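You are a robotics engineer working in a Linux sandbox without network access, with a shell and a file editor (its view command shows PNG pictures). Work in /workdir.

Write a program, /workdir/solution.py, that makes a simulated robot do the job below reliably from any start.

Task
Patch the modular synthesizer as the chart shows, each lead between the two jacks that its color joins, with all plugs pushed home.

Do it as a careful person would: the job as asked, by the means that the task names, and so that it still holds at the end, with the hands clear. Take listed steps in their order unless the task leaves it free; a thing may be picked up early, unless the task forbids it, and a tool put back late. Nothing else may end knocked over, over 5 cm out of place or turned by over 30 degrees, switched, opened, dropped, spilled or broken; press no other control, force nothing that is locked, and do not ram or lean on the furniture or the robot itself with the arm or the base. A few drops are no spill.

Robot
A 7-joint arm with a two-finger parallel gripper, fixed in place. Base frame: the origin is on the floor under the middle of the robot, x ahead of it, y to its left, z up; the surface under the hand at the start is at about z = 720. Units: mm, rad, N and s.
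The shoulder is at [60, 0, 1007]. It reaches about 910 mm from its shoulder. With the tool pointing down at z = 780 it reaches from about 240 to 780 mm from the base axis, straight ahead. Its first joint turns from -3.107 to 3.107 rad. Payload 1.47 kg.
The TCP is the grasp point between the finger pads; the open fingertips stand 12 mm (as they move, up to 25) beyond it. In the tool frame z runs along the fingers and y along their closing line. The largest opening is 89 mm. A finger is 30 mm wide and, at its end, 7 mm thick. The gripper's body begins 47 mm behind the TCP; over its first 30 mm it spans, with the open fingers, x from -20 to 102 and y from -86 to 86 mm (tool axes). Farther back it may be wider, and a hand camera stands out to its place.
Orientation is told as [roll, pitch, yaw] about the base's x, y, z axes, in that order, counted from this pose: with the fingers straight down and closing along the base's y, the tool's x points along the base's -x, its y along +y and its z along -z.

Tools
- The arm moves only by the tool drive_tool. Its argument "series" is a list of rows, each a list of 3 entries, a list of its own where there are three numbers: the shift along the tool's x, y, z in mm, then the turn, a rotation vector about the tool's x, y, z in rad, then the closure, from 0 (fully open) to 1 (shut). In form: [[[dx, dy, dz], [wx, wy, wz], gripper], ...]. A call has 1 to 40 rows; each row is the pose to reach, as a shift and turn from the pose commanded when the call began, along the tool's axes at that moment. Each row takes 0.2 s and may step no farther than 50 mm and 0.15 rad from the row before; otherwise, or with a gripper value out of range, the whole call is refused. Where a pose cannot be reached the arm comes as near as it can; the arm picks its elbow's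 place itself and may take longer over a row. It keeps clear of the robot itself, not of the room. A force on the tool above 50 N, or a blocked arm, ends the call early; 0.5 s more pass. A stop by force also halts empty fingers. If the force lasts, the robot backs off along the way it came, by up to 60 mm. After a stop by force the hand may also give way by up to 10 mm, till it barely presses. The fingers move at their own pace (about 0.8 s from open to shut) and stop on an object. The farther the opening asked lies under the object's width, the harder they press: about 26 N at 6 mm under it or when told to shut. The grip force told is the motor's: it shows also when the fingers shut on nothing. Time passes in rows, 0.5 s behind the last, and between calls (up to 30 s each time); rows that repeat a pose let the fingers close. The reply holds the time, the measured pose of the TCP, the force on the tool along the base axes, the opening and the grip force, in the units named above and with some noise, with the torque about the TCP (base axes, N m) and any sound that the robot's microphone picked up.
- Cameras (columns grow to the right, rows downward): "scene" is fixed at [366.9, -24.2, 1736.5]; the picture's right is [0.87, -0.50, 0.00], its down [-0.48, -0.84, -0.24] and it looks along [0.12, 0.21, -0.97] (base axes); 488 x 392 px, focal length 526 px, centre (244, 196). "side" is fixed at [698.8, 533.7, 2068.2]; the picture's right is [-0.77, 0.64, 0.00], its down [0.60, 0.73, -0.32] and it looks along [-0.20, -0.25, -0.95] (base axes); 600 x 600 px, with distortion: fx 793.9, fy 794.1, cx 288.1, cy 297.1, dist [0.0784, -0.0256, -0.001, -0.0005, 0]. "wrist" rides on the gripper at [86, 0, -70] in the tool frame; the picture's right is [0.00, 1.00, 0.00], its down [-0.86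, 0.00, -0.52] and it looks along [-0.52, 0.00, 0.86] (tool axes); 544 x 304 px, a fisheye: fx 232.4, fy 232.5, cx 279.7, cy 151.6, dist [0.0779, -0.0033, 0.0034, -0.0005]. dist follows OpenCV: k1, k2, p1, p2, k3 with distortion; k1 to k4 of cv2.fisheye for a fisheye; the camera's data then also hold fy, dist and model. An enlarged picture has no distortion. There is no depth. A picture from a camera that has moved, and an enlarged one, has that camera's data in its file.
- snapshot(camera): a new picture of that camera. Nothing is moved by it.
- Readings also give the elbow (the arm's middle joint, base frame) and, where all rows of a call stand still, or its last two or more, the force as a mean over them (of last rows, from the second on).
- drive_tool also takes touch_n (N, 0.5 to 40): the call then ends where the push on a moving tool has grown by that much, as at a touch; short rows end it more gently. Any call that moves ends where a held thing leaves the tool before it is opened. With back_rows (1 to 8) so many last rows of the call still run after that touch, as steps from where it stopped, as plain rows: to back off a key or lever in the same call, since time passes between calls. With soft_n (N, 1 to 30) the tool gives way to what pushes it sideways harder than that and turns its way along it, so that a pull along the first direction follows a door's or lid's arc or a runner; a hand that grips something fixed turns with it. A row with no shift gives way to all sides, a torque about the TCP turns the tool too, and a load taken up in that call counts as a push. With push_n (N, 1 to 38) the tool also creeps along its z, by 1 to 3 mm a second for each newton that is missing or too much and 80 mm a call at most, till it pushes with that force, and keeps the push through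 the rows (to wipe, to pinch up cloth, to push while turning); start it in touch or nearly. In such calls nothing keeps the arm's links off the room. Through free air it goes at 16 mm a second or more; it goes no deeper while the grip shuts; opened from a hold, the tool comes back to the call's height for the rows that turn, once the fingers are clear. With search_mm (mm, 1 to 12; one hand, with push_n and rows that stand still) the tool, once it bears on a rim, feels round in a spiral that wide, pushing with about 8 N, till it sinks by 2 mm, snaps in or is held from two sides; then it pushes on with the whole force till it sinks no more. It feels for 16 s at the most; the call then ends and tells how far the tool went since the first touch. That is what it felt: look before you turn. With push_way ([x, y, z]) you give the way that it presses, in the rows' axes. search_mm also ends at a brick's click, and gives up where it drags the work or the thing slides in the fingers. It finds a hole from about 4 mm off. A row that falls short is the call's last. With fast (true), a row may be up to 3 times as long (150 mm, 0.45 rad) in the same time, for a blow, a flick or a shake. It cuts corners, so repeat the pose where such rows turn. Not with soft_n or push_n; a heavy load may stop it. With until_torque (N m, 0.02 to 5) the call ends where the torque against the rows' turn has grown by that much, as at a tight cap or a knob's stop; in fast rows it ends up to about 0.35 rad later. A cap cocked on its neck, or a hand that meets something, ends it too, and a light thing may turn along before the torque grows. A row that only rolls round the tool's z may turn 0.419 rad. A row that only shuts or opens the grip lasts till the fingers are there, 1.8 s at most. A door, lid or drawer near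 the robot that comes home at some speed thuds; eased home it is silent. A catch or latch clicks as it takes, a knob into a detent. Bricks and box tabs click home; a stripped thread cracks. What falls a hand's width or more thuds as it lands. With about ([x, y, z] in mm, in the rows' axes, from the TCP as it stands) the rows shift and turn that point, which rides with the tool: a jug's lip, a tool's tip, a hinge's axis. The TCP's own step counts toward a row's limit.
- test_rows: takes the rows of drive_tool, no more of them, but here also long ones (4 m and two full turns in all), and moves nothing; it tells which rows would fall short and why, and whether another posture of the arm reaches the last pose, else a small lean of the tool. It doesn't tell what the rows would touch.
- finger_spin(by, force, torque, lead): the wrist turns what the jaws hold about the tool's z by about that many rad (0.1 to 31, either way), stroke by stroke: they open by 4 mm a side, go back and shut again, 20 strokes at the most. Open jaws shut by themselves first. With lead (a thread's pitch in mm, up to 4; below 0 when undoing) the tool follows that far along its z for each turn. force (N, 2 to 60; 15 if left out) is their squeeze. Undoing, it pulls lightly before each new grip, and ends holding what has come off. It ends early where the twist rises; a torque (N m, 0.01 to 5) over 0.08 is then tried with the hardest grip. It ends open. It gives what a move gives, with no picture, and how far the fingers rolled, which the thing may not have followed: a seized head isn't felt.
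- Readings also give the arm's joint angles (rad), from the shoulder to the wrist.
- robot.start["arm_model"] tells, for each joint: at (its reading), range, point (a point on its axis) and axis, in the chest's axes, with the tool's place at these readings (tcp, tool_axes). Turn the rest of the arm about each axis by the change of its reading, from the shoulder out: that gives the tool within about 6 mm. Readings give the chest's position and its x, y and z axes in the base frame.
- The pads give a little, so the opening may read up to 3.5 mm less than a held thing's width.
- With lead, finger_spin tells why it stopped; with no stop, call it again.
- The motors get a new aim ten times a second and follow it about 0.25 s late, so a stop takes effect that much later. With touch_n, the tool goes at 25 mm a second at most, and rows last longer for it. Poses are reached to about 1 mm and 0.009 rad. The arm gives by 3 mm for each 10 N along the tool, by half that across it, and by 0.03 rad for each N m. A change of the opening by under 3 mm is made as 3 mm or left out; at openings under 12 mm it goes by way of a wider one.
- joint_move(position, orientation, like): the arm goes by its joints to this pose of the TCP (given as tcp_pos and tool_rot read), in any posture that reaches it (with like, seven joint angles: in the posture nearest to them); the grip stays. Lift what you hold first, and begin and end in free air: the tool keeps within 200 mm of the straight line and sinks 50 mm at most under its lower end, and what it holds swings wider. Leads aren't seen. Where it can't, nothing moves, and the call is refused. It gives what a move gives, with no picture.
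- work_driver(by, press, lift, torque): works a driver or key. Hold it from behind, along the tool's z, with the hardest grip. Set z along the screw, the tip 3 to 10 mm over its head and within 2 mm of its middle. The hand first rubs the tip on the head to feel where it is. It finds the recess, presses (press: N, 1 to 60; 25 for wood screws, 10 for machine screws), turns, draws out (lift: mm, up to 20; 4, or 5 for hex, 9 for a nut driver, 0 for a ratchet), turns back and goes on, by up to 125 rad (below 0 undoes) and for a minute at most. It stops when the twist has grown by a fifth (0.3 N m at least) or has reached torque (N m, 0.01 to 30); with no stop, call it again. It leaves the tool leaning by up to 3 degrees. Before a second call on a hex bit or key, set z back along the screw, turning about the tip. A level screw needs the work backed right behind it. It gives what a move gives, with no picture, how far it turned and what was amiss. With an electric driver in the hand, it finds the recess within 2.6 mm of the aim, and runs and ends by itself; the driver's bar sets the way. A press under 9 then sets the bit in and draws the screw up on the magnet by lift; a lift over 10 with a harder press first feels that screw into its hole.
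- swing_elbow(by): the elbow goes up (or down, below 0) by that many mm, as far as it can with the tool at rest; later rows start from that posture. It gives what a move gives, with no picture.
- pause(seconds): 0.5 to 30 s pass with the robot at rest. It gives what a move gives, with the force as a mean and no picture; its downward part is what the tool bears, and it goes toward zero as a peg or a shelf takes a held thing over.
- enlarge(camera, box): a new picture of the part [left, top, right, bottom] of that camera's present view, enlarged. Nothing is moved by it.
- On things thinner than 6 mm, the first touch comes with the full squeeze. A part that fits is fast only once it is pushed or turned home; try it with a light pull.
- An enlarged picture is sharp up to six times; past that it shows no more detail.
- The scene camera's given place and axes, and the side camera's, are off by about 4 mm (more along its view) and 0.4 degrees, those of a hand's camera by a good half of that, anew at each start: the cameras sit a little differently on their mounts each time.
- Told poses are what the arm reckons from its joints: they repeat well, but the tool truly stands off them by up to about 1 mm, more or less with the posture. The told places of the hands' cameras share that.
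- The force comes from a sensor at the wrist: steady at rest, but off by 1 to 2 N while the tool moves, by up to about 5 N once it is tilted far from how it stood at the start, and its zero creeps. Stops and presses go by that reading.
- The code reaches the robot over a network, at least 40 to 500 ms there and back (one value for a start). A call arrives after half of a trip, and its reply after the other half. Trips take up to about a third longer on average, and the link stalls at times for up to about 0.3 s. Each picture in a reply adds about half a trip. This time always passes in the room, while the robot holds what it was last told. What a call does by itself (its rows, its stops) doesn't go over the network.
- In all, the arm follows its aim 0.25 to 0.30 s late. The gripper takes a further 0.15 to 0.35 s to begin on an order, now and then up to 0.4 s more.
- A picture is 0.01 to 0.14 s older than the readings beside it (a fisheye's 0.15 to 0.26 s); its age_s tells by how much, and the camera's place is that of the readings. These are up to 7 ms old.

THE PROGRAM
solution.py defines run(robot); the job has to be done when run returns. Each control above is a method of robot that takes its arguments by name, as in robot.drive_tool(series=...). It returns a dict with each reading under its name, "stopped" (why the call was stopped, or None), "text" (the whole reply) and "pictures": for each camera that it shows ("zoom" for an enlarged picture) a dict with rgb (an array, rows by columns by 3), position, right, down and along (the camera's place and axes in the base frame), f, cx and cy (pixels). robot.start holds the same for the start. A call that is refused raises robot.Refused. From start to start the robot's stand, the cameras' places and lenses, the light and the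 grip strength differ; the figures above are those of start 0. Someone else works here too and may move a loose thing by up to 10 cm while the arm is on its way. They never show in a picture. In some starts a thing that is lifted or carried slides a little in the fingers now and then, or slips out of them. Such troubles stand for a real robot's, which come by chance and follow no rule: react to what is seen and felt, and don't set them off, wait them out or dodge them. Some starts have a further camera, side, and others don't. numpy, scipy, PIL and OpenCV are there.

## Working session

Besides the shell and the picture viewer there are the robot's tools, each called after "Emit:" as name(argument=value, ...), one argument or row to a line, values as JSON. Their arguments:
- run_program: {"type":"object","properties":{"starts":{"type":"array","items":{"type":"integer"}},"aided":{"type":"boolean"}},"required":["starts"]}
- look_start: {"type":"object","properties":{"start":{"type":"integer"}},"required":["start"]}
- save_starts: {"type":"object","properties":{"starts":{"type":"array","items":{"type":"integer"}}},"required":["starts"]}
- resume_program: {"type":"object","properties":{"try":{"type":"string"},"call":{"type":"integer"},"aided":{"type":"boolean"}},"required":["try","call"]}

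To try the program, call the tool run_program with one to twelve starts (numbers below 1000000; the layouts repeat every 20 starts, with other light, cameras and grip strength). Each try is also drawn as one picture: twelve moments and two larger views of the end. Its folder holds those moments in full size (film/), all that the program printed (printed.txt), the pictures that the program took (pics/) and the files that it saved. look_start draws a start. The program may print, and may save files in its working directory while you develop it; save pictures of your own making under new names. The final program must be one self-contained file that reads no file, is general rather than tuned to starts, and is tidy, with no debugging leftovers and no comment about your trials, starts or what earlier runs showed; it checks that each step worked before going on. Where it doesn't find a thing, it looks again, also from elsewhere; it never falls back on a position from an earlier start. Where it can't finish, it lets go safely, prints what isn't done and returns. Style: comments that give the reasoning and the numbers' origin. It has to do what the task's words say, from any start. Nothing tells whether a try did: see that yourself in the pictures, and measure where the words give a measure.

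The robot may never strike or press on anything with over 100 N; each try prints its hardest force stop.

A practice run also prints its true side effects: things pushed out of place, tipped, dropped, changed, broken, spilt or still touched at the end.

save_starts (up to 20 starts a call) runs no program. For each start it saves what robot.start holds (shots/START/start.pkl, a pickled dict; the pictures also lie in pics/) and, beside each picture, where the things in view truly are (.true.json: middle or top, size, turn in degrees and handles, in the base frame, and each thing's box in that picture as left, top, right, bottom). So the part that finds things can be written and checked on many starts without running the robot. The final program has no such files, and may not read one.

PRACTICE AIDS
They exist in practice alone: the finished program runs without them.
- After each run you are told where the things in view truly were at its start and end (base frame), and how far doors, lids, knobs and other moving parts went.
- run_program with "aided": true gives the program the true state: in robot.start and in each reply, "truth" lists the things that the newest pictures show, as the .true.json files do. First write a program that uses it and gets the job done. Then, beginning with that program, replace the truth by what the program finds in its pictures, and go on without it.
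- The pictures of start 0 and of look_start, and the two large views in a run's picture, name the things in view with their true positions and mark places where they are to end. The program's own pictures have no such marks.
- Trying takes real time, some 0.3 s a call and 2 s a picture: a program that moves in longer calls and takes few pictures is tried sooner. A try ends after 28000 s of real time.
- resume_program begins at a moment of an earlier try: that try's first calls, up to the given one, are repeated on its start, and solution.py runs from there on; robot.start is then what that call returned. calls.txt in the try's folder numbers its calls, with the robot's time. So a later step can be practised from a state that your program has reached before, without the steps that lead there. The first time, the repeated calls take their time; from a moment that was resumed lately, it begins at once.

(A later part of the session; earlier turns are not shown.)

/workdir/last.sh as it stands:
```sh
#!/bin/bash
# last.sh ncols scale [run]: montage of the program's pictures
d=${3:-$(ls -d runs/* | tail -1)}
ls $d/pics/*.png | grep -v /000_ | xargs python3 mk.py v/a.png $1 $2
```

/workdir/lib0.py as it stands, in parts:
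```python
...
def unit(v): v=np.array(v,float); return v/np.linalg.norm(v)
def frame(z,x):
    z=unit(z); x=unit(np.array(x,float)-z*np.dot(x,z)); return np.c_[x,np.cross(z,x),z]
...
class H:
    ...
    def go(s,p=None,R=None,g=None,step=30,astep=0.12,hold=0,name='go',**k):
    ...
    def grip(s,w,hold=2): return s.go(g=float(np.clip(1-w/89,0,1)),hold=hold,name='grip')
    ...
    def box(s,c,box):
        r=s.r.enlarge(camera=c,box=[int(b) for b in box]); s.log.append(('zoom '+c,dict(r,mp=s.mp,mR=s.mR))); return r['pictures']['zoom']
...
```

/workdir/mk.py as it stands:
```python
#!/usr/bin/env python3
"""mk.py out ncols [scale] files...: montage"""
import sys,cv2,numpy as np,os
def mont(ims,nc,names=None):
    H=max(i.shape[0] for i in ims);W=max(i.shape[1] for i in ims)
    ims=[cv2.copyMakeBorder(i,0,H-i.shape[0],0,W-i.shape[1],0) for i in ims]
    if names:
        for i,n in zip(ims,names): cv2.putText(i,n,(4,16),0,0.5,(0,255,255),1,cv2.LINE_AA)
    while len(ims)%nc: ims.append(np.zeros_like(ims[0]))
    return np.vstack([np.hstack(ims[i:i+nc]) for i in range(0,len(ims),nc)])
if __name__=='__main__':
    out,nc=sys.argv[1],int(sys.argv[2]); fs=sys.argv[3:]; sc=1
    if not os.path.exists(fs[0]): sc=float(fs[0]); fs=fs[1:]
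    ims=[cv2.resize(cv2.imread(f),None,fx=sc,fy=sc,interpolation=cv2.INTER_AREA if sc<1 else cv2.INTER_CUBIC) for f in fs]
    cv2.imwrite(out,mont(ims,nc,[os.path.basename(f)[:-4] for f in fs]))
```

Emit:
run_program(
  starts=[6],
)

```text
start 6: the program ran to its end; ended at 48 s after 35 calls; force stops 0; side effects: ps white lead a is still touched; picture: runs/008_start6/film.png
truly, at the start (base frame, mm): red patch lead middle [268.0, 522.0, 732.0]; red patch plug middle [155.0, 441.0, 737.0], turned -45.0 degrees; red patch plug middle [186.0, 409.0, 737.0], turned -45.0 degrees; yellow patch lead middle [734.0, 55.0, 732.0]; yellow patch plug middle [621.0, -26.0, 737.0], turned -45.0 degrees; yellow patch plug middle [653.0, -58.0, 737.0], turned -45.0 degrees; green patch lead middle [335.0, 455.0, 732.0]; green patch plug middle [222.0, 374.0, 737.0], turned -45.0 degrees; green patch plug middle [254.0, 342.0, 737.0], turned -45.0 degrees; blue patch lead middle [667.0, 122.0, 732.0]; blue patch plug middle [554.0, 41.0, 737.0], turned -45.0 degrees; blue patch plug middle [586.0, 10.0, 737.0], turned -45.0 degrees; white patch lead middle [415.0, 156.0, 732.0]; white patch plug middle [302.0, 237.0, 737.0], turned -145.0 degrees; white patch plug middle [334.0, 269.0, 737.0], turned 62.0 degrees; modular synthesizer case middle [488.0, 276.0, 759.0], turned -45.0 degrees
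truly, at the end (base frame, mm): red patch lead middle [268.0, 522.0, 732.0]; red patch plug middle [155.0, 441.0, 737.0], turned -45.0 degrees; red patch plug middle [186.0, 409.0, 737.0], turned -45.0 degrees; yellow patch lead middle [734.0, 55.0, 732.0]; yellow patch plug middle [621.0, -26.0, 737.0], turned -45.0 degrees; yellow patch plug middle [653.0, -58.0, 737.0], turned -45.0 degrees; green patch lead middle [335.0, 455.0, 732.0]; green patch plug middle [222.0, 374.0, 737.0], turned -45.0 degrees; green patch plug middle [254.0, 342.0, 737.0], turned -45.0 degrees; blue patch lead middle [667.0, 122.0, 732.0]; blue patch plug middle [554.0, 41.0, 737.0], turned -45.0 degrees; blue patch plug middle [586.0, 10.0, 737.0], turned -45.0 degrees; white patch lead middle [511.0, 178.0, 775.0]; white patch plug middle [579.0, 202.0, 797.0], turned 11.0 degrees; white patch plug middle [347.0, 281.0, 737.0], turned -123.0 degrees; modular synthesizer case middle [488.0, 276.0, 759.0], turned -45.0 degrees
t=[-0.002, -0.524, 0.176] F=[-0.7, 0.1, 1.1] T=[-0.03, -0.09, -0.01] w=13.9 gf=28.0 q=[-0.822, 0.67, 1.229, 2.253, -1.59, 0.604, -1.78] stop=None {'mean force': [-0.7, -0.07, 1.0]}
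[24] tip -12: t=34.3 p=[559.0, 199.3, 831.3] rot=[-0.004, -0.524, 0.178] F=[-1.0, -0.5, 3.1] T=[-0.03, -0.07, -0.01] w=13.9 gf=27.8 q=[-0.82, 0.67, 1.227, 2.253, -1.595, 0.604, -1.777] stop=None {'mean force': [-1.02, -0.47, 3.06]}
[25] tip -14: t=35.7 p=[559.1, 199.2, 830.7] rot=[-0.005, -0.525, 0.18] F=[-1.6, -1.2, 5.1] T=[-0.05, -0.08, -0.01] w=13.9 gf=27.9 q=[-0.817, 0.672, 1.223, 2.251, -1.602, 0.604, -1.772] stop=None {'mean force': [-1.65, -1.18, 5.1]}
[26] tip -16: t=37.2 p=[559.3, 199.4, 828.2] rot=[-0.004, -0.525, 0.178] F=[-0.7, -0.9, 4.3] T=[-0.04, -0.08, -0.01] w=13.9 gf=27.9 q=[-0.81, 0.675, 1.215, 2.25, -1.611, 0.602, -1.765] stop=None {'mean force': [-0.84, -0.75, 4.21]}
[27] tip -18: t=38.7 p=[559.3, 199.2, 826.3] rot=[-0.002, -0.527, 0.178] F=[-0.1, -0.1, 4.2] T=[0.03, -0.11, 0.02] w=13.9 gf=28.3 q=[-0.808, 0.679, 1.21, 2.251, -1.621, 0.599, -1.756] stop=None {'mean force': [-0.11, 0.01, 4.13]}
[28] tip -20: t=40.1 p=[559.2, 199.4, 824.4] rot=[-0.004, -0.525, 0.178] F=[-1.2, -0.7, 4.9] T=[-0.03, -0.07, 0.0] w=13.9 gf=27.7 q=[-0.801, 0.682, 1.203, 2.248, -1.625, 0.602, -1.754] stop=None {'mean force': [-1.3, -0.73, 4.84]}
[29] tip -22: t=41.5 p=[559.0, 199.3, 823.9] rot=[-0.002, -0.529, 0.178] F=[-1.6, -0.5, 7.0] T=[-0.01, -0.16, -0.01] w=13.9 gf=27.7 q=[-0.801, 0.682, 1.201, 2.25, -1.635, 0.599, -1.747] stop=None {'mean force': [-1.57, -0.65, 7.1]}
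[30] tip -24: t=43.0 p=[559.2, 199.4, 823.3] rot=[-0.004, -0.531, 0.178] F=[-2.1, -1.3, 9.8] T=[0.0, -0.16, 0.0] w=13.9 gf=28.0 q=[-0.798, 0.682, 1.197, 2.25, -1.641, 0.597, -1.742] stop=None {'mean force': [-2.03, -1.14, 9.57]}
[31] tip -26: t=44.4 p=[559.3, 199.5, 823.0] rot=[-0.002, -0.536, 0.178] F=[-3.4, -2.4, 13.0] T=[0.01, -0.25, -0.02] w=13.9 gf=27.7 q=[-0.796, 0.682, 1.196, 2.25, -1.649, 0.595, -1.733] stop=None {'mean force': [-3.43, -2.34, 13.17]}
[32] tip -28: t=45.8 p=[559.4, 199.6, 822.7] rot=[-0.002, -0.539, 0.178] F=[-4.9, -3.6, 16.8] T=[0.01, -0.29, -0.04] w=13.9 gf=28.0 q=[-0.794, 0.682, 1.192, 2.251, -1.66, 0.595, -1.724] stop=None {'mean force': [-4.96, -3.66, 16.75]}
[33] tip -30: t=47.4 p=[559.5, 199.7, 822.2] rot=[-0.003, -0.541, 0.178] F=[-5.4, -4.3, 18.6] T=[0.03, -0.33, -0.05] w=13.9 gf=28.0 q=[-0.792, 0.684, 1.19, 2.251, -1.667, 0.593, -1.717] stop=None {'mean force': [-5.51, -4.19, 18.7]}
```

```bash
cd /workdir; ./last.sh 4 0.8; cut -c1-120 $(ls -d runs/* | tail -1)/printed.txt | head -16; grep -i -o "sound.*" $(ls -d runs/* | tail -1)/printed.txt
```

```text
[1] grip: t=2.1 p=[227.5, 388.6, 1078.1] rot=[0.0, -0.002, 0.002] F=[0.0, 0.0, 0.0] T=[0.0, 0.0, 0.0] w=28.4 gf=0.1 q=[1
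[2] jm: t=5.7 p=[320.5, 218.9, 817.0] rot=[0.003, 1.044, -0.783] F=[0.5, -0.5, -1.5] T=[0.18, 0.23, 0.01] w=28.4 gf=0.0 
[4] go: t=7.4 p=[320.7, 218.6, 766.5] rot=[0.002, 1.045, -0.784] F=[1.2, -0.4, -1.1] T=[0.14, 0.23, 0.08] w=28.4 gf=0.1 
[5] go: t=9.0 p=[320.7, 219.1, 756.9] rot=[0.0, 1.044, -0.785] F=[0.7, -0.2, -1.4] T=[0.16, 0.23, 0.08] w=28.4 gf=0.0 q=
[7] grip: t=11.5 p=[320.6, 219.1, 757.0] rot=[0.0, 1.044, -0.785] F=[0.5, -0.2, -1.3] T=[0.15, 0.21, 0.07] w=13.9 gf=27.
[13.61184226 -0.39594898 63.57640239] [ 5.00000000e-01 -1.01465364e-17  8.66025404e-01]
[9] go: t=13.6 p=[320.4, 218.2, 867.1] rot=[0.0, 1.044, -0.785] F=[1.3, -0.2, -1.8] T=[0.17, 0.29, 0.09] w=13.9 gf=27.6 
[10] go: t=17.7 p=[559.1, 198.7, 891.4] rot=[-0.003, -0.523, 0.178] F=[-0.4, 0.1, 0.0] T=[-0.02, -0.04, 0.0] w=13.9 gf=2
[13] go: t=20.3 p=[559.2, 199.0, 847.9] rot=[-0.002, -0.522, 0.176] F=[-0.3, -0.2, 0.1] T=[0.02, -0.04, 0.03] w=13.9 gf=
[16] tip 4: t=22.6 p=[559.3, 198.9, 845.5] rot=[-0.002, -0.522, 0.176] F=[-0.3, 0.0, -0.2] T=[-0.01, -0.07, 0.01] w=13.9
[17] tip 2: t=24.1 p=[559.2, 199.1, 843.4] rot=[-0.002, -0.522, 0.176] F=[-0.5, 0.0, 0.1] T=[0.0, -0.07, 0.01] w=13.9 gf
[18] tip 0: t=25.5 p=[559.1, 199.2, 842.3] rot=[-0.002, -0.522, 0.176] F=[-0.4, 0.2, 0.1] T=[-0.02, -0.05, 0.0] w=13.9 g
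[19] tip -2: t=27.0 p=[559.1, 199.1, 840.3] rot=[-0.002, -0.522, 0.176] F=[-0.4, 0.1, 0.2] T=[-0.02, -0.04, 0.0] w=13.9 
[20] tip -4: t=28.5 p=[559.2, 199.2, 838.2] rot=[-0.002, -0.524, 0.177] F=[0.2, 0.2, 0.1] T=[0.01, -0.07, 0.0] w=13.9 gf
[21] tip -6: t=30.0 p=[559.1, 199.0, 836.1] rot=[-0.002, -0.522, 0.176] F=[-0.2, 0.2, 0.1] T=[-0.02, -0.03, -0.01] w=13.
[22] tip -8: t=31.4 p=[559.1, 199.1, 834.2] rot=[-0.002, -0.522, 0.176] F=[-0.2, 0.1, 0.1] T=[-0.02, -0.02, -0.01] w=13.
```

View /workdir/v/a.png

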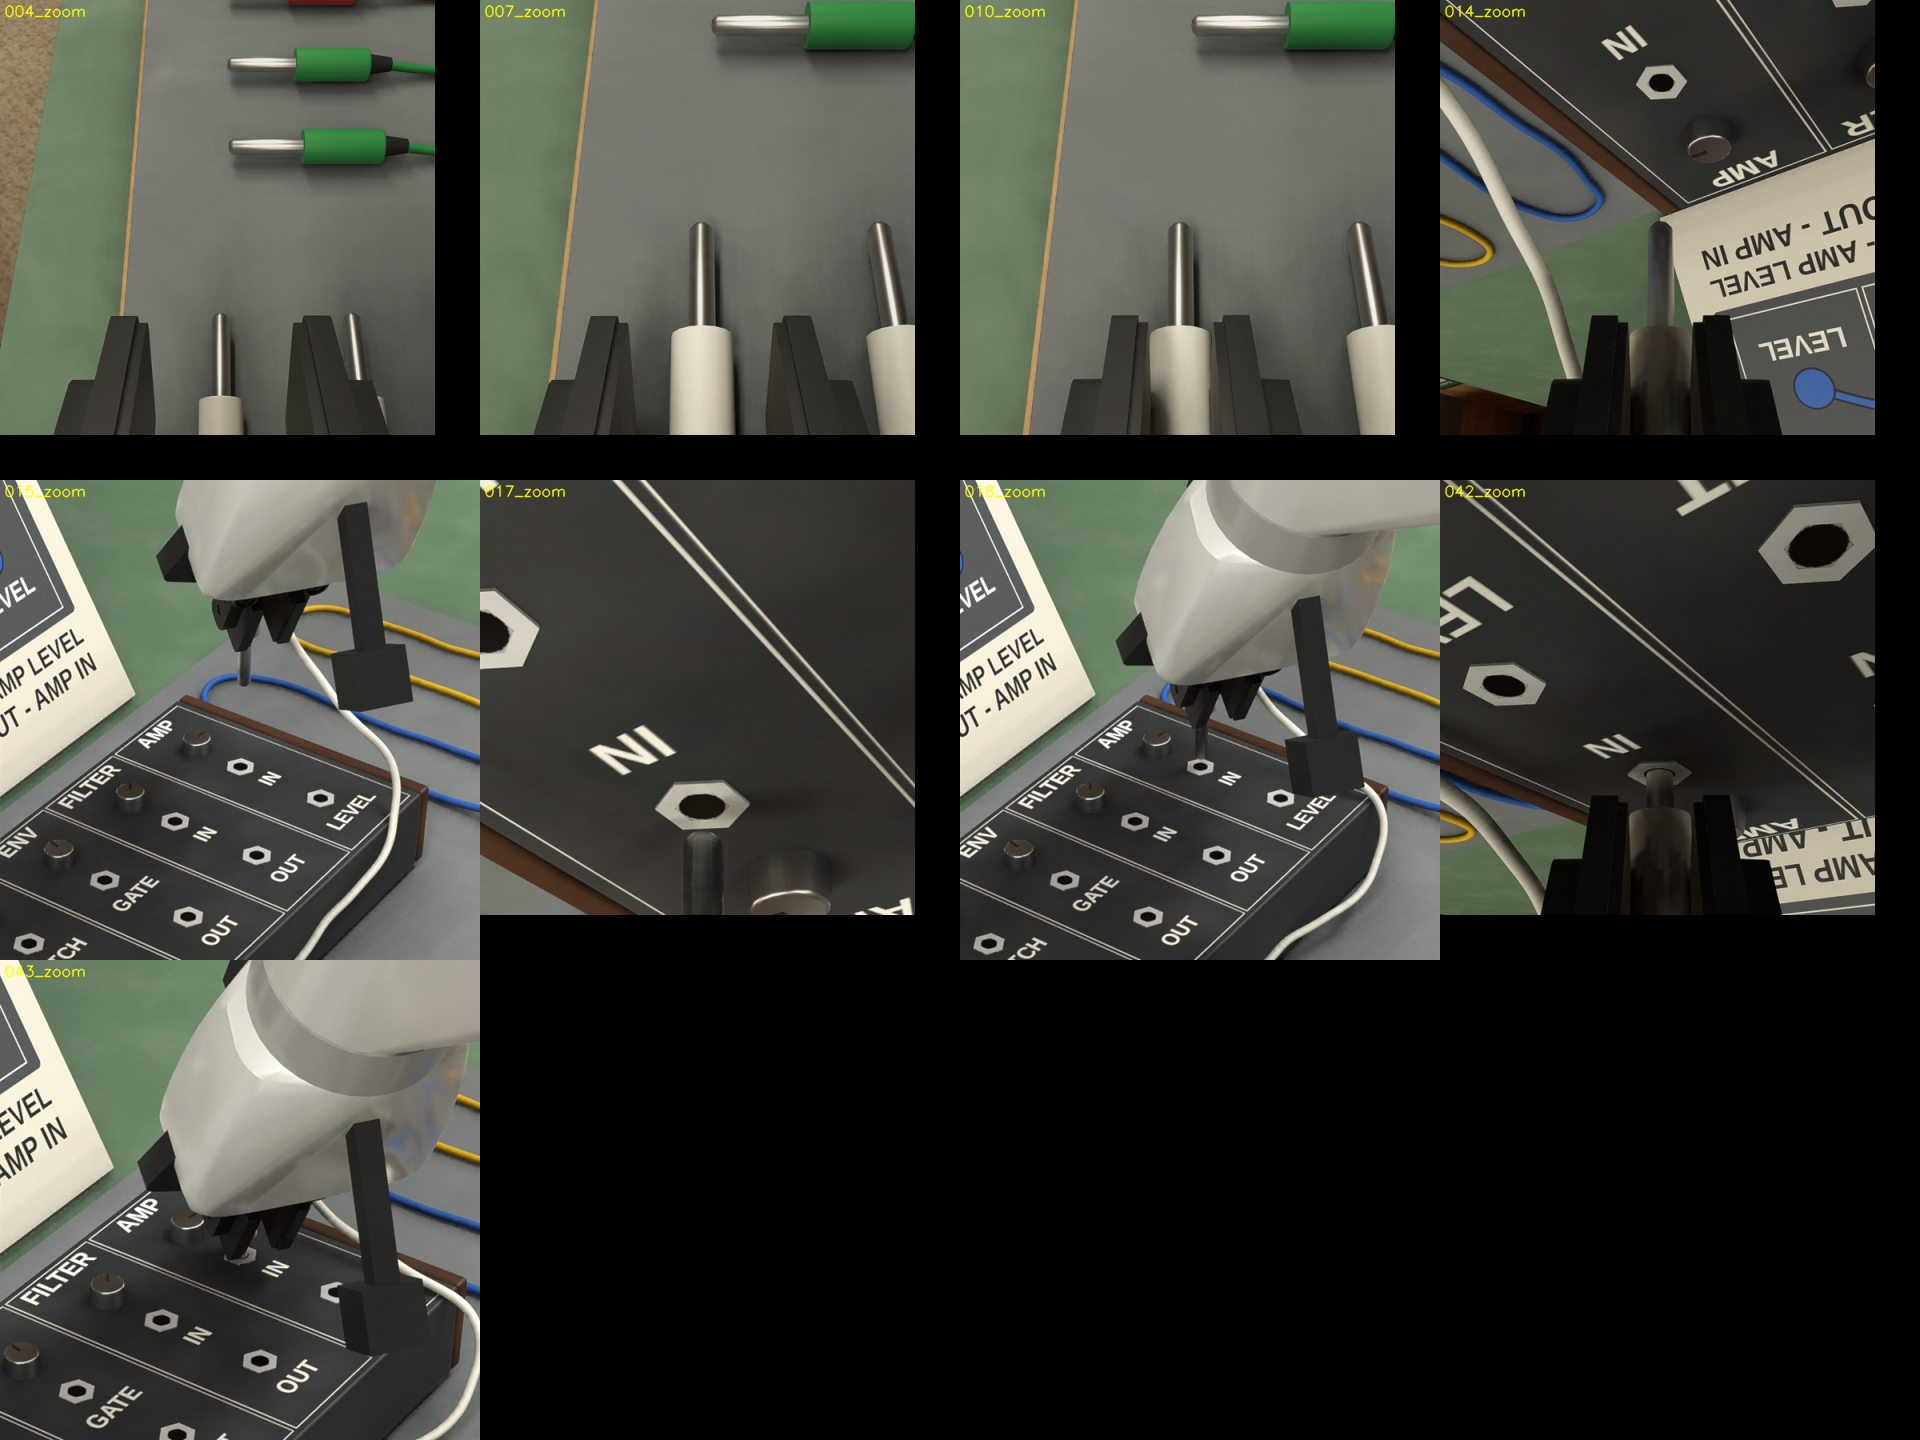

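```bash
cd /workdir; cat > e1.py <<'E'
def body(h):
    h.g=1.0
    for k in range(14):
        h.go(h.p-2*Z,hold=2,name=f'more {2*k+2}')
        if h.last['wrist_force'][2]>40 or h.last['stopped']: break
    h.box('wrist',[200,60,360,220])
    h.go(h.p+8*Z,hold=2)
    h.grip(26)
    h.box('wrist',[200,60,360,220])
    h.go(h.p-40*h.R[:,2],hold=1)
    h.box('wrist',[200,60,360,220])
    h.go(h.p+60*Z,hold=1)
    h.box('wrist',[200,100,360,260])
    h.box('side',[230,150,430,350])
E
cat lib0.py e1.py > solution.py; tail -4 runs/008_start6/calls.txt
```

```text
32 45.8 s drive_tool
33 47.4 s drive_tool
34 47.7 s enlarge
35 48.2 s enlarge
```

Emit:
resume_program(
  try="008_start6",
  call=33,
)

```text
start 6: the program ran to its end; ended at 72 s after 19 calls; force stops 1, the hardest at 50 N; side effects: none; picture: runs/009_start6/film.png
truly, at the start (base frame, mm): red patch lead middle [268.0, 522.0, 732.0]; red patch plug middle [155.0, 441.0, 737.0], turned -45.0 degrees; red patch plug middle [186.0, 409.0, 737.0], turned -45.0 degrees; yellow patch lead middle [734.0, 55.0, 732.0]; yellow patch plug middle [621.0, -26.0, 737.0], turned -45.0 degrees; yellow patch plug middle [653.0, -58.0, 737.0], turned -45.0 degrees; green patch lead middle [335.0, 455.0, 732.0]; green patch plug middle [222.0, 374.0, 737.0], turned -45.0 degrees; green patch plug middle [254.0, 342.0, 737.0], turned -45.0 degrees; blue patch lead middle [667.0, 122.0, 732.0]; blue patch plug middle [554.0, 41.0, 737.0], turned -45.0 degrees; blue patch plug middle [586.0, 10.0, 737.0], turned -45.0 degrees; white patch lead middle [415.0, 156.0, 732.0]; white patch plug middle [302.0, 237.0, 737.0], turned -145.0 degrees; white patch plug middle [334.0, 269.0, 737.0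], turned 62.0 degrees; modular synthesizer case middle [488.0, 276.0, 759.0], turned -45.0 degrees
truly, at the end (base frame, mm): red patch lead middle [268.0, 522.0, 732.0]; red patch plug middle [155.0, 441.0, 737.0], turned -45.0 degrees; red patch plug middle [187.0, 409.0, 737.0], turned -45.0 degrees; yellow patch lead middle [734.0, 55.0, 732.0]; yellow patch plug middle [621.0, -26.0, 737.0], turned -45.0 degrees; yellow patch plug middle [653.0, -58.0, 737.0], turned -45.0 degrees; green patch lead middle [335.0, 455.0, 732.0]; green patch plug middle [222.0, 374.0, 737.0], turned -45.0 degrees; green patch plug middle [254.0, 342.0, 737.0], turned -45.0 degrees; blue patch lead middle [667.0, 122.0, 732.0]; blue patch plug middle [554.0, 41.0, 737.0], turned -45.0 degrees; blue patch plug middle [586.0, 10.0, 737.0], turned -45.0 degrees; white patch lead middle [511.0, 178.0, 774.0]; white patch plug middle [579.0, 202.0, 791.0], turned 14.0 degrees; white patch plug middle [347.0, 281.0, 737.0], turned -123.0 degrees; modular synthesizer case middle [488.0, 276.0, 759.0], turned -45.0 degrees
2.55, 13.55]}
[6] more 12: t=56.2 p=[560.3, 199.5, 809.7] rot=[-0.002, -0.537, 0.178] F=[-2.1, -2.3, 15.7] T=[0.0, -0.18, 0.0] w=13.9 gf=27.6 q=[-0.763, 0.709, 1.154, 2.241, -1.709, 0.595, -1.691] stop=None {'mean force': [-2.22, -2.26, 15.68]}
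[7] more 14: t=57.6 p=[560.3, 199.6, 809.6] rot=[-0.002, -0.534, 0.178] F=[-5.9, -5.7, 22.1] T=[-0.02, -0.07, 0.02] w=13.9 gf=27.7 q=[-0.763, 0.71, 1.154, 2.239, -1.7, 0.595, -1.7] stop=None {'mean force': [-5.28, -5.25, 21.67]}
[8] more 16: t=59.1 p=[560.3, 199.5, 809.6] rot=[0.002, -0.536, 0.176] F=[-5.2, -4.8, 24.9] T=[0.0, -0.3, -0.15] w=13.9 gf=28.5 q=[-0.763, 0.71, 1.154, 2.239, -1.703, 0.592, -1.696] stop=None {'mean force': [-5.07, -5.04, 25.26]}
[9] more 18: t=60.6 p=[560.3, 199.5, 809.6] rot=[0.002, -0.538, 0.176] F=[-5.6, -5.5, 29.0] T=[0.05, -0.05, -0.08] w=13.9 gf=28.2 q=[-0.763, 0.71, 1.152, 2.239, -1.705, 0.59, -1.695] stop=None {'mean force': [-6.31, -6.22, 29.61]}
[10] more 20: t=62.3 p=[559.8, 199.3, 809.7] rot=[0.002, -0.535, 0.178] F=[-2.4, -1.4, 2.6] T=[-0.08, 0.02, 0.0] w=13.9 gf=27.8 q=[-0.763, 0.703, 1.15, 2.243, -1.7, 0.586, -1.696] stop=stopped in row 3: the force on the tool passed its limit at 50 N (the readings are from after the stop); the commanded pose is now the measured one {'mean force': [-7.83, -7.42, 34.11], 'stops so far': '1, the hardest at 50 N', 'stopped in row 3': 'the force on the tool passed its limit at 50 N (the readings are from after the stop); the commanded pose is now the measured one'}
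[12] go: t=64.3 p=[560.5, 199.6, 813.0] rot=[0.0, -0.525, 0.178] F=[-2.1, -1.0, -12.0] T=[-0.14, 0.27, -0.02] w=13.9 gf=28.2 q=[-0.768, 0.696, 1.159, 2.239, -1.663, 0.588, -1.726] stop=None {'mean force': [-0.44, 0.03, -11.95], 'stops so far': '1, the hardest at 50 N'}
[13] grip: t=67.0 p=[560.8, 200.0, 813.5] rot=[-0.005, -0.518, 0.18] F=[-0.3, 0.1, 0.4] T=[-0.03, -0.03, 0.0] w=25.5 gf=0.2 q=[-0.763, 0.696, 1.159, 2.236, -1.646, 0.595, -1.738] stop=None {'mean force': [-1.07, -0.44, -0.71], 'stops so far': '1, the hardest at 50 N'}
[15] go: t=68.9 p=[540.9, 196.3, 851.7] rot=[0.005, -0.536, 0.174] F=[-0.3, 0.1, 0.3] T=[-0.02, -0.05, 0.0] w=25.5 gf=0.0 q=[-0.918, 0.559, 1.309, 2.327, -1.524, 0.538, -1.782] stop=None {'stops so far': '1, the hardest at 50 N'}
[17] go: t=70.8 p=[540.9, 196.1, 911.8] rot=[0.003, -0.536, 0.174] F=[-0.5, -0.2, 0.0] T=[0.01, -0.11, 0.01] w=25.5 gf=0.0 q=[-1.143, 0.517, 1.587, 2.33, -1.281, 0.599, -1.981] stop=None {'stops so far': '1, the hardest at 50 N'}
```

```bash
cd /workdir; ./last.sh 4 0.8; sed -e 's/q=\[[^]]*\]//' $(ls -d runs/* | tail -1)/printed.txt | cut -c1-260
```

```text
[1] more 2: t=48.8 p=[559.8, 199.7, 820.5] rot=[-0.004, -0.545, 0.176] F=[-4.5, -4.9, 20.2] T=[-0.01, -0.4, -0.07] w=13.9 gf=28.1  stop=None {'mean force': [-4.61, -4.99, 20.2]}
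[2] more 4: t=50.3 p=[560.2, 199.9, 819.7] rot=[-0.004, -0.545, 0.176] F=[-4.9, -5.4, 21.5] T=[0.0, -0.42, -0.07] w=13.9 gf=27.6  stop=None {'mean force': [-4.91, -5.41, 21.57]}
[3] more 6: t=51.7 p=[560.4, 199.9, 817.5] rot=[-0.005, -0.545, 0.178] F=[-4.8, -5.1, 21.5] T=[-0.06, -0.42, -0.06] w=13.9 gf=28.6  stop=None {'mean force': [-4.71, -5.07, 21.44]}
[4] more 8: t=53.3 p=[560.4, 199.4, 811.7] rot=[-0.004, -0.539, 0.178] F=[-1.7, -1.6, 12.8] T=[-0.06, -0.33, -0.03] w=13.9 gf=28.0  stop=None {'mean force': [-1.57, -1.57, 12.73]}
[5] more 10: t=54.8 p=[560.2, 199.7, 810.1] rot=[-0.005, -0.537, 0.178] F=[-2.8, -2.7, 13.5] T=[-0.07, -0.32, -0.02] w=13.9 gf=28.0  stop=None {'mean force': [-2.84, -2.55, 13.55]}
[6] more 12: t=56.2 p=[560.3, 199.5, 809.7] rot=[-0.002, -0.537, 0.178] F=[-2.1, -2.3, 15.7] T=[0.0, -0.18, 0.0] w=13.9 gf=27.6  stop=None {'mean force': [-2.22, -2.26, 15.68]}
[7] more 14: t=57.6 p=[560.3, 199.6, 809.6] rot=[-0.002, -0.534, 0.178] F=[-5.9, -5.7, 22.1] T=[-0.02, -0.07, 0.02] w=13.9 gf=27.7  stop=None {'mean force': [-5.28, -5.25, 21.67]}
[8] more 16: t=59.1 p=[560.3, 199.5, 809.6] rot=[0.002, -0.536, 0.176] F=[-5.2, -4.8, 24.9] T=[0.0, -0.3, -0.15] w=13.9 gf=28.5  stop=None {'mean force': [-5.07, -5.04, 25.26]}
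[9] more 18: t=60.6 p=[560.3, 199.5, 809.6] rot=[0.002, -0.538, 0.176] F=[-5.6, -5.5, 29.0] T=[0.05, -0.05, -0.08] w=13.9 gf=28.2  stop=None {'mean force': [-6.31, -6.22, 29.61]}
[10] more 20: t=62.3 p=[559.8, 199.3, 809.7] rot=[0.002, -0.535, 0.178] F=[-2.4, -1.4, 2.6] T=[-0.08, 0.02, 0.0] w=13.9 gf=27.8  stop=stopped in row 3: the force on the tool passed its limit at 50 N (the readings are from after the stop); the commanded pose is
[12] go: t=64.3 p=[560.5, 199.6, 813.0] rot=[0.0, -0.525, 0.178] F=[-2.1, -1.0, -12.0] T=[-0.14, 0.27, -0.02] w=13.9 gf=28.2  stop=None {'mean force': [-0.44, 0.03, -11.95], 'stops so far': '1, the hardest at 50 N'}
[13] grip: t=67.0 p=[560.8, 200.0, 813.5] rot=[-0.005, -0.518, 0.18] F=[-0.3, 0.1, 0.4] T=[-0.03, -0.03, 0.0] w=25.5 gf=0.2  stop=None {'mean force': [-1.07, -0.44, -0.71], 'stops so far': '1, the hardest at 50 N'}
[15] go: t=68.9 p=[540.9, 196.3, 851.7] rot=[0.005, -0.536, 0.174] F=[-0.3, 0.1, 0.3] T=[-0.02, -0.05, 0.0] w=25.5 gf=0.0  stop=None {'stops so far': '1, the hardest at 50 N'}
[17] go: t=70.8 p=[540.9, 196.1, 911.8] rot=[0.003, -0.536, 0.174] F=[-0.5, -0.2, 0.0] T=[0.01, -0.11, 0.01] w=25.5 gf=0.0  stop=None {'stops so far': '1, the hardest at 50 N'}
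```

View /workdir/v/a.png

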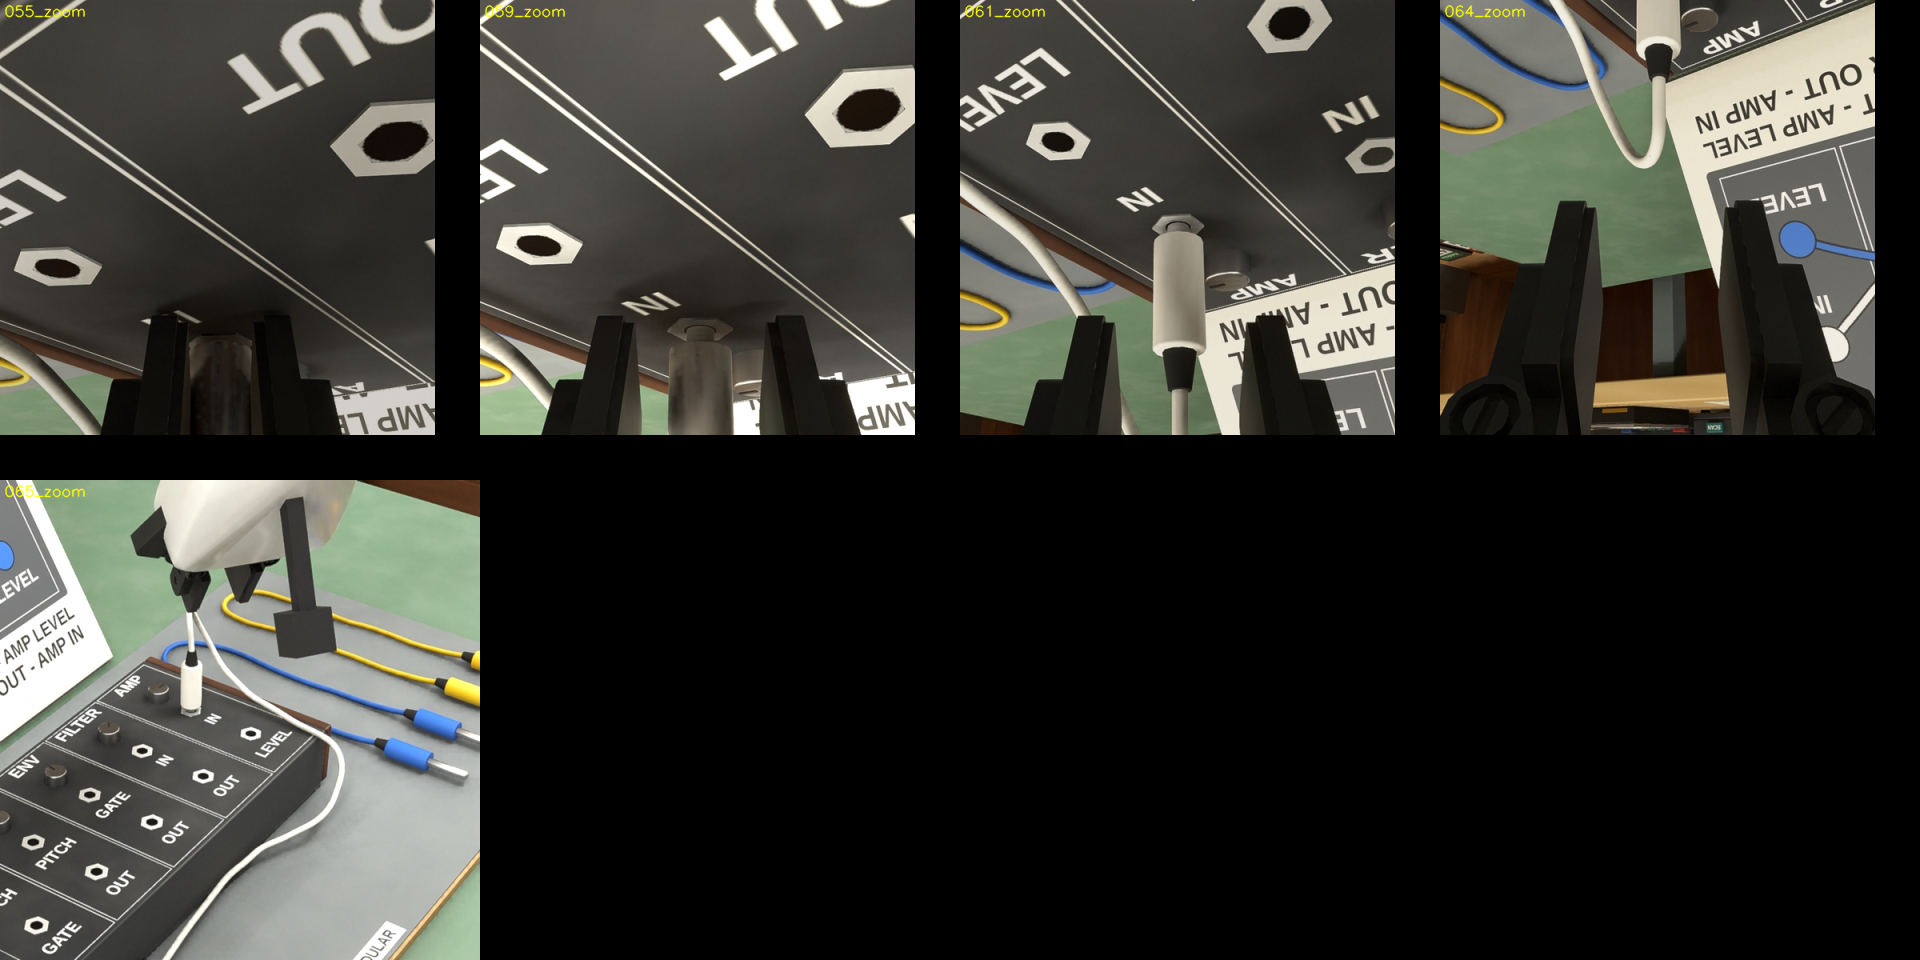

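```bash
cd /workdir; cat > e1.py <<'E'
def body(h):
    h.g=1.0
    p0=h.p.copy(); d=unit(h.R[:,0]*[1,1,0]); e=h.R[:,1]
    for off in (1.5*d,-1.5*d,1.5*e,-1.5*e,2.5*d,-2.5*d,2.5*e,-2.5*e,3.5*e,8*e):
        h.go(p0+off,name='-')
        h.go(p0+off-13*Z,touch_n=4,step=2,hold=0,name=f'off {off@d:.1f} {off@e:.1f}')
        h.go(hold=2,name='   rest')
        h.go(p0+off,name='-')
    # slide test on the bare panel
    h.go(p0+12*e,name='-'); h.box('wrist',[240,100,320,180])
    h.go(p0+12*e-6*Z)
    for k in range(9):
        h.go(h.p-2*Z,hold=2,name=f'press {2*k+2}')
        if h.last['wrist_force'][2]>38 or h.last['stopped']: break
    h.go(p0+12*e,name='-'); h.box('wrist',[240,100,320,180])
E
cat lib0.py e1.py > solution.py; cat > pr.sh <<'E'
#!/bin/bash
d=${1:-$(ls -d runs/* | tail -1)}
sed -e 's/q=\[[^]]*\]//' -e 's/T=\[[^]]*\]//' -e "s/stop=stopped in row \([0-9]*\): \(.\{30\}\).*/STOP \1 \2/" -e 's/stop=None//' $d/printed.txt | cut -c1-200
E
chmod +x pr.sh
```

```text
(no output)
```

Emit:
resume_program(
  try="008_start6",
  call=13,
)

```text
start 6: the program ran to its end; ended at 95 s after 54 calls; force stops 0; side effects: ps white lead a is still touched; picture: runs/010_start6/film.png
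truly, at the start (base frame, mm): red patch lead middle [268.0, 522.0, 732.0]; red patch plug middle [155.0, 441.0, 737.0], turned -45.0 degrees; red patch plug middle [186.0, 409.0, 737.0], turned -45.0 degrees; yellow patch lead middle [734.0, 55.0, 732.0]; yellow patch plug middle [621.0, -26.0, 737.0], turned -45.0 degrees; yellow patch plug middle [653.0, -58.0, 737.0], turned -45.0 degrees; green patch lead middle [335.0, 455.0, 732.0]; green patch plug middle [222.0, 374.0, 737.0], turned -45.0 degrees; green patch plug middle [254.0, 342.0, 737.0], turned -45.0 degrees; blue patch lead middle [667.0, 122.0, 732.0]; blue patch plug middle [554.0, 41.0, 737.0], turned -45.0 degrees; blue patch plug middle [586.0, 10.0, 737.0], turned -45.0 degrees; white patch lead middle [415.0, 156.0, 732.0]; white patch plug middle [302.0, 237.0, 737.0], turned -145.0 degrees; white patch plug middle [334.0, 269.0, 737.0], turned 62.0 degrees; modular synthesizer case middle [488.0, 276.0, 759.0], turned -45.0 degrees
truly, at the end (base frame, mm): red patch lead middle [268.0, 522.0, 732.0]; red patch plug middle [155.0, 441.0, 737.0], turned -45.0 degrees; red patch plug middle [186.0, 409.0, 737.0], turned -45.0 degrees; yellow patch lead middle [734.0, 55.0, 732.0]; yellow patch plug middle [621.0, -26.0, 737.0], turned -45.0 degrees; yellow patch plug middle [653.0, -58.0, 737.0], turned -45.0 degrees; green patch lead middle [335.0, 455.0, 732.0]; green patch plug middle [222.0, 374.0, 737.0], turned -45.0 degrees; green patch plug middle [254.0, 342.0, 737.0], turned -45.0 degrees; blue patch lead middle [667.0, 122.0, 732.0]; blue patch plug middle [554.0, 41.0, 737.0], turned -45.0 degrees; blue patch plug middle [586.0, 9.0, 737.0], turned -45.0 degrees; white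 patch lead middle [511.0, 185.0, 785.0]; white patch plug middle [575.0, 214.0, 826.0], turned 14.0 degrees; white patch plug middle [346.0, 279.0, 737.0], turned -123.0 degrees; modular synthesizer case middle [488.0, 276.0, 759.0], turned -45.0 degrees
stop=None {}
[43] go: t=79.9 p=[557.0, 211.2, 841.8] rot=[-0.002, -0.521, 0.178] F=[-0.3, 0.0, 0.2] T=[-0.01, -0.04, 0.0] w=13.9 gf=27.7 q=[-0.778, 0.606, 1.21, 2.246, -1.518, 0.572, -1.789] stop=None {}
[44] press 2: t=81.4 p=[557.2, 211.3, 841.5] rot=[-0.002, -0.525, 0.176] F=[-1.3, -0.6, 3.7] T=[-0.04, -0.08, -0.01] w=13.9 gf=27.8 q=[-0.777, 0.606, 1.208, 2.244, -1.524, 0.572, -1.784] stop=None {'mean force': [-1.17, -0.68, 3.76]}
[45] press 4: t=82.8 p=[558.1, 211.8, 841.4] rot=[-0.003, -0.529, 0.178] F=[-1.5, -1.2, 7.6] T=[-0.05, -0.09, -0.01] w=13.9 gf=27.7 q=[-0.771, 0.607, 1.204, 2.243, -1.532, 0.571, -1.778] stop=None {'mean force': [-1.47, -1.09, 7.45]}
[46] press 6: t=84.2 p=[558.1, 211.8, 841.3] rot=[-0.003, -0.532, 0.178] F=[-1.0, -1.2, 9.1] T=[-0.06, -0.15, -0.02] w=13.9 gf=27.9 q=[-0.771, 0.606, 1.203, 2.244, -1.539, 0.569, -1.772] stop=None {'mean force': [-1.09, -1.23, 9.15]}
[47] press 8: t=85.8 p=[558.7, 212.0, 841.3] rot=[-0.005, -0.536, 0.178] F=[-1.1, -1.4, 11.9] T=[-0.08, -0.26, -0.04] w=13.9 gf=27.9 q=[-0.766, 0.606, 1.199, 2.243, -1.548, 0.569, -1.765] stop=None {'mean force': [-0.96, -1.48, 12.05]}
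[48] press 10: t=87.2 p=[559.7, 212.0, 841.0] rot=[-0.003, -0.541, 0.176] F=[0.0, -1.7, 14.7] T=[-0.07, -0.33, -0.03] w=13.9 gf=27.4 q=[-0.763, 0.606, 1.194, 2.241, -1.56, 0.565, -1.752] stop=None {'mean force': [-0.05, -1.8, 14.96]}
[49] press 12: t=88.7 p=[561.1, 212.8, 840.5] rot=[-0.005, -0.546, 0.178] F=[0.7, -1.8, 17.3] T=[-0.07, -0.37, -0.03] w=13.9 gf=28.1 q=[-0.757, 0.609, 1.189, 2.238, -1.571, 0.565, -1.747] stop=None {'mean force': [0.69, -1.86, 17.22]}
[50] press 14: t=90.1 p=[561.1, 212.7, 840.4] rot=[-0.003, -0.55, 0.18] F=[1.3, -1.5, 19.0] T=[-0.03, -0.44, -0.01] w=13.9 gf=28.5 q=[-0.757, 0.607, 1.187, 2.239, -1.578, 0.562, -1.74] stop=None {'mean force': [1.23, -1.53, 19.1]}
[51] press 16: t=91.6 p=[562.0, 212.8, 839.4] rot=[-0.004, -0.553, 0.178] F=[2.0, -1.1, 20.9] T=[-0.02, -0.48, -0.01] w=13.9 gf=27.2 q=[-0.752, 0.611, 1.182, 2.236, -1.588, 0.56, -1.731] stop=None {'mean force': [1.94, -1.09, 21.02]}
[52] press 18: t=93.0 p=[561.9, 213.2, 836.9] rot=[-0.004, -0.555, 0.178] F=[2.4, -1.4, 21.2] T=[-0.02, -0.52, -0.01] w=13.9 gf=27.9 q=[-0.745, 0.614, 1.173, 2.236, -1.602, 0.562, -1.721] stop=None {'mean force': [2.27, -1.2, 21.1]}
[53] -: t=94.1 p=[556.2, 211.2, 847.1] rot=[-0.002, -0.522, 0.176] F=[-0.6, 0.1, 0.4] T=[-0.05, -0.05, -0.02] w=13.9 gf=27.9 q=[-0.789, 0.585, 1.22, 2.25, -1.487, 0.564, -1.808] stop=None {}
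```

```bash
cd /workdir; ./last.sh 4 0.8; ./pr.sh | grep -v '] -:' | cut -c1-150
```

```text
[2] off 1.5 -0.0: t=23.6 p=[557.7, 198.9, 834.4] rot=[-0.002, -0.522, 0.176] F=[-0.3, -0.1, -0.1]  w=13.9 gf=28.1   {}
[3]    rest: t=25.0 p=[557.6, 199.0, 834.8] rot=[-0.002, -0.522, 0.176] F=[-0.4, 0.0, 0.0]  w=13.9 gf=28.0   {'mean force': [-0.31, 0.01, 0.03]}
[6] off -1.5 0.0: t=29.2 p=[560.5, 200.1, 841.1] rot=[-0.002, -0.522, 0.178] F=[-0.4, 0.3, 0.0]  w=13.9 gf=28.0  STOP 6 the force on the tool changed 
[7]    rest: t=30.7 p=[559.9, 199.5, 841.4] rot=[-0.002, -0.522, 0.178] F=[-0.5, 0.2, -0.2]  w=13.9 gf=28.2   {'mean force': [-0.43, 0.12, -0.07]}
[10] off -0.0 1.5: t=35.0 p=[559.0, 199.7, 835.1] rot=[-0.002, -0.522, 0.176] F=[-0.5, -0.3, 0.2]  w=13.9 gf=27.6   {}
[11]    rest: t=36.4 p=[559.0, 199.6, 835.1] rot=[-0.002, -0.522, 0.176] F=[-0.4, -0.1, 0.1]  w=13.9 gf=28.2   {'mean force': [-0.42, -0.26, 0.22]}
[14] off 0.0 -1.5: t=41.0 p=[559.6, 197.6, 840.3] rot=[0.0, -0.524, 0.176] F=[-0.6, 0.8, 0.6]  w=13.9 gf=28.2  STOP 7 the force on the tool changed 
[15]    rest: t=42.4 p=[559.2, 197.2, 840.7] rot=[0.0, -0.525, 0.176] F=[-0.1, 1.4, 1.1]  w=13.9 gf=27.8   {'mean force': [-0.23, 0.96, 0.72]}
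[18] off 2.5 -0.0: t=46.9 p=[557.2, 197.7, 840.2] rot=[-0.002, -0.522, 0.176] F=[-0.4, 0.1, 0.2]  w=13.9 gf=27.7  STOP 7 the force on the tool changed
[19]    rest: t=48.3 p=[556.0, 197.6, 840.4] rot=[-0.002, -0.522, 0.178] F=[-0.4, 0.1, 0.1]  w=13.9 gf=27.2   {'mean force': [-0.47, 0.04, 0.13]}
[22] off -2.5 0.0: t=52.5 p=[561.1, 199.1, 841.8] rot=[-0.002, -0.522, 0.176] F=[-0.6, -0.3, 1.0]  w=13.9 gf=27.6  STOP 6 the force on the tool change
[23]    rest: t=53.9 p=[561.1, 199.2, 841.8] rot=[-0.002, -0.522, 0.178] F=[-0.5, -0.1, 0.6]  w=13.9 gf=27.9   {'mean force': [-0.49, -0.25, 0.6]}
[26] off -0.0 2.5: t=58.1 p=[557.9, 201.7, 841.4] rot=[-0.002, -0.522, 0.178] F=[-0.5, -0.1, 0.4]  w=13.9 gf=28.0  STOP 6 the force on the tool change
[27]    rest: t=59.5 p=[558.0, 201.7, 841.4] rot=[-0.002, -0.522, 0.178] F=[-0.4, 0.1, 0.4]  w=13.9 gf=28.1   {'mean force': [-0.48, 0.0, 0.24]}
[30] off 0.0 -2.5: t=63.6 p=[560.3, 196.3, 841.7] rot=[-0.002, -0.521, 0.176] F=[-0.9, -0.3, 1.1]  w=13.9 gf=27.6  STOP 6 the force on the tool change
[31]    rest: t=65.1 p=[560.5, 196.3, 841.7] rot=[-0.002, -0.521, 0.176] F=[-0.5, 0.0, 0.3]  w=13.9 gf=28.0   {'mean force': [-0.52, -0.03, 0.39]}
[34] off -0.0 3.5: t=69.3 p=[558.6, 203.4, 841.8] rot=[-0.002, -0.521, 0.178] F=[-0.4, 0.1, 0.8]  w=13.9 gf=27.5  STOP 6 the force on the tool changed
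[35]    rest: t=70.8 p=[558.7, 203.4, 841.8] rot=[-0.002, -0.521, 0.178] F=[-0.3, 0.0, 0.4]  w=13.9 gf=27.5   {'mean force': [-0.38, 0.06, 0.43]}
[38] off -0.0 8.0: t=74.9 p=[558.1, 205.7, 841.7] rot=[-0.002, -0.521, 0.176] F=[-0.6, -0.5, 0.9]  w=13.9 gf=28.1  STOP 6 the force on the tool change
[39]    rest: t=76.3 p=[558.1, 205.9, 841.7] rot=[-0.002, -0.521, 0.178] F=[-0.4, -0.3, 0.5]  w=13.9 gf=28.4   {'mean force': [-0.34, -0.25, 0.41]}
[43] go: t=79.9 p=[557.0, 211.2, 841.8] rot=[-0.002, -0.521, 0.178] F=[-0.3, 0.0, 0.2]  w=13.9 gf=27.7   {}
[44] press 2: t=81.4 p=[557.2, 211.3, 841.5] rot=[-0.002, -0.525, 0.176] F=[-1.3, -0.6, 3.7]  w=13.9 gf=27.8   {'mean force': [-1.17, -0.68, 3.76]}
[45] press 4: t=82.8 p=[558.1, 211.8, 841.4] rot=[-0.003, -0.529, 0.178] F=[-1.5, -1.2, 7.6]  w=13.9 gf=27.7   {'mean force': [-1.47, -1.09, 7.45]}
[46] press 6: t=84.2 p=[558.1, 211.8, 841.3] rot=[-0.003, -0.532, 0.178] F=[-1.0, -1.2, 9.1]  w=13.9 gf=27.9   {'mean force': [-1.09, -1.23, 9.15]}
[47] press 8: t=85.8 p=[558.7, 212.0, 841.3] rot=[-0.005, -0.536, 0.178] F=[-1.1, -1.4, 11.9]  w=13.9 gf=27.9   {'mean force': [-0.96, -1.48, 12.05]}
[48] press 10: t=87.2 p=[559.7, 212.0, 841.0] rot=[-0.003, -0.541, 0.176] F=[0.0, -1.7, 14.7]  w=13.9 gf=27.4   {'mean force': [-0.05, -1.8, 14.96]}
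[49] press 12: t=88.7 p=[561.1, 212.8, 840.5] rot=[-0.005, -0.546, 0.178] F=[0.7, -1.8, 17.3]  w=13.9 gf=28.1   {'mean force': [0.69, -1.86, 17.22]}
[50] press 14: t=90.1 p=[561.1, 212.7, 840.4] rot=[-0.003, -0.55, 0.18] F=[1.3, -1.5, 19.0]  w=13.9 gf=28.5   {'mean force': [1.23, -1.53, 19.1]}
[51] press 16: t=91.6 p=[562.0, 212.8, 839.4] rot=[-0.004, -0.553, 0.178] F=[2.0, -1.1, 20.9]  w=13.9 gf=27.2   {'mean force': [1.94, -1.09, 21.02]}
[52] press 18: t=93.0 p=[561.9, 213.2, 836.9] rot=[-0.004, -0.555, 0.178] F=[2.4, -1.4, 21.2]  w=13.9 gf=27.9   {'mean force': [2.27, -1.2, 21.1]}
```

```bash
cd /workdir; cat > e1.py <<'E'
def body(h):
    h.g=1.0
    C=np.array([488,276,0.]); J=C+116.4*X+12*Y+780*Z
    h.go(h.p+3*Z,hold=1)
    h.grip(24)
    d=unit(h.R[:,0]*[1,1,0]); R=frame(-Z,d)
    tip=np.array([13.6,0,63.6]); J=h.mp+h.mR@tip; J[2]=780; print(J)
    h.go(J+(32+10+25+4)*Z,R,hold=1)
    h.box('wrist',[220,100,340,220]); h.box('side',[280,220,380,320])
    h.grip(0)
    h.box('wrist',[220,100,340,220])
    h.grip(10)
    for k in range(18):
        h.go(h.p-2*Z,hold=2,name=f'push {2*k+2}')
        if h.last['wrist_force'][2]>38 or h.last['stopped']: break
    h.box('wrist',[220,100,340,220])
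    h.go(h.mp+3*Z,hold=1)
    h.grip(22)
    h.go(h.p+50*Z,hold=1)
    h.box('wrist',[220,100,340,220]); h.box('side',[280,220,380,320])
E
cat lib0.py e1.py > solution.py
```

```text
(no output)
```

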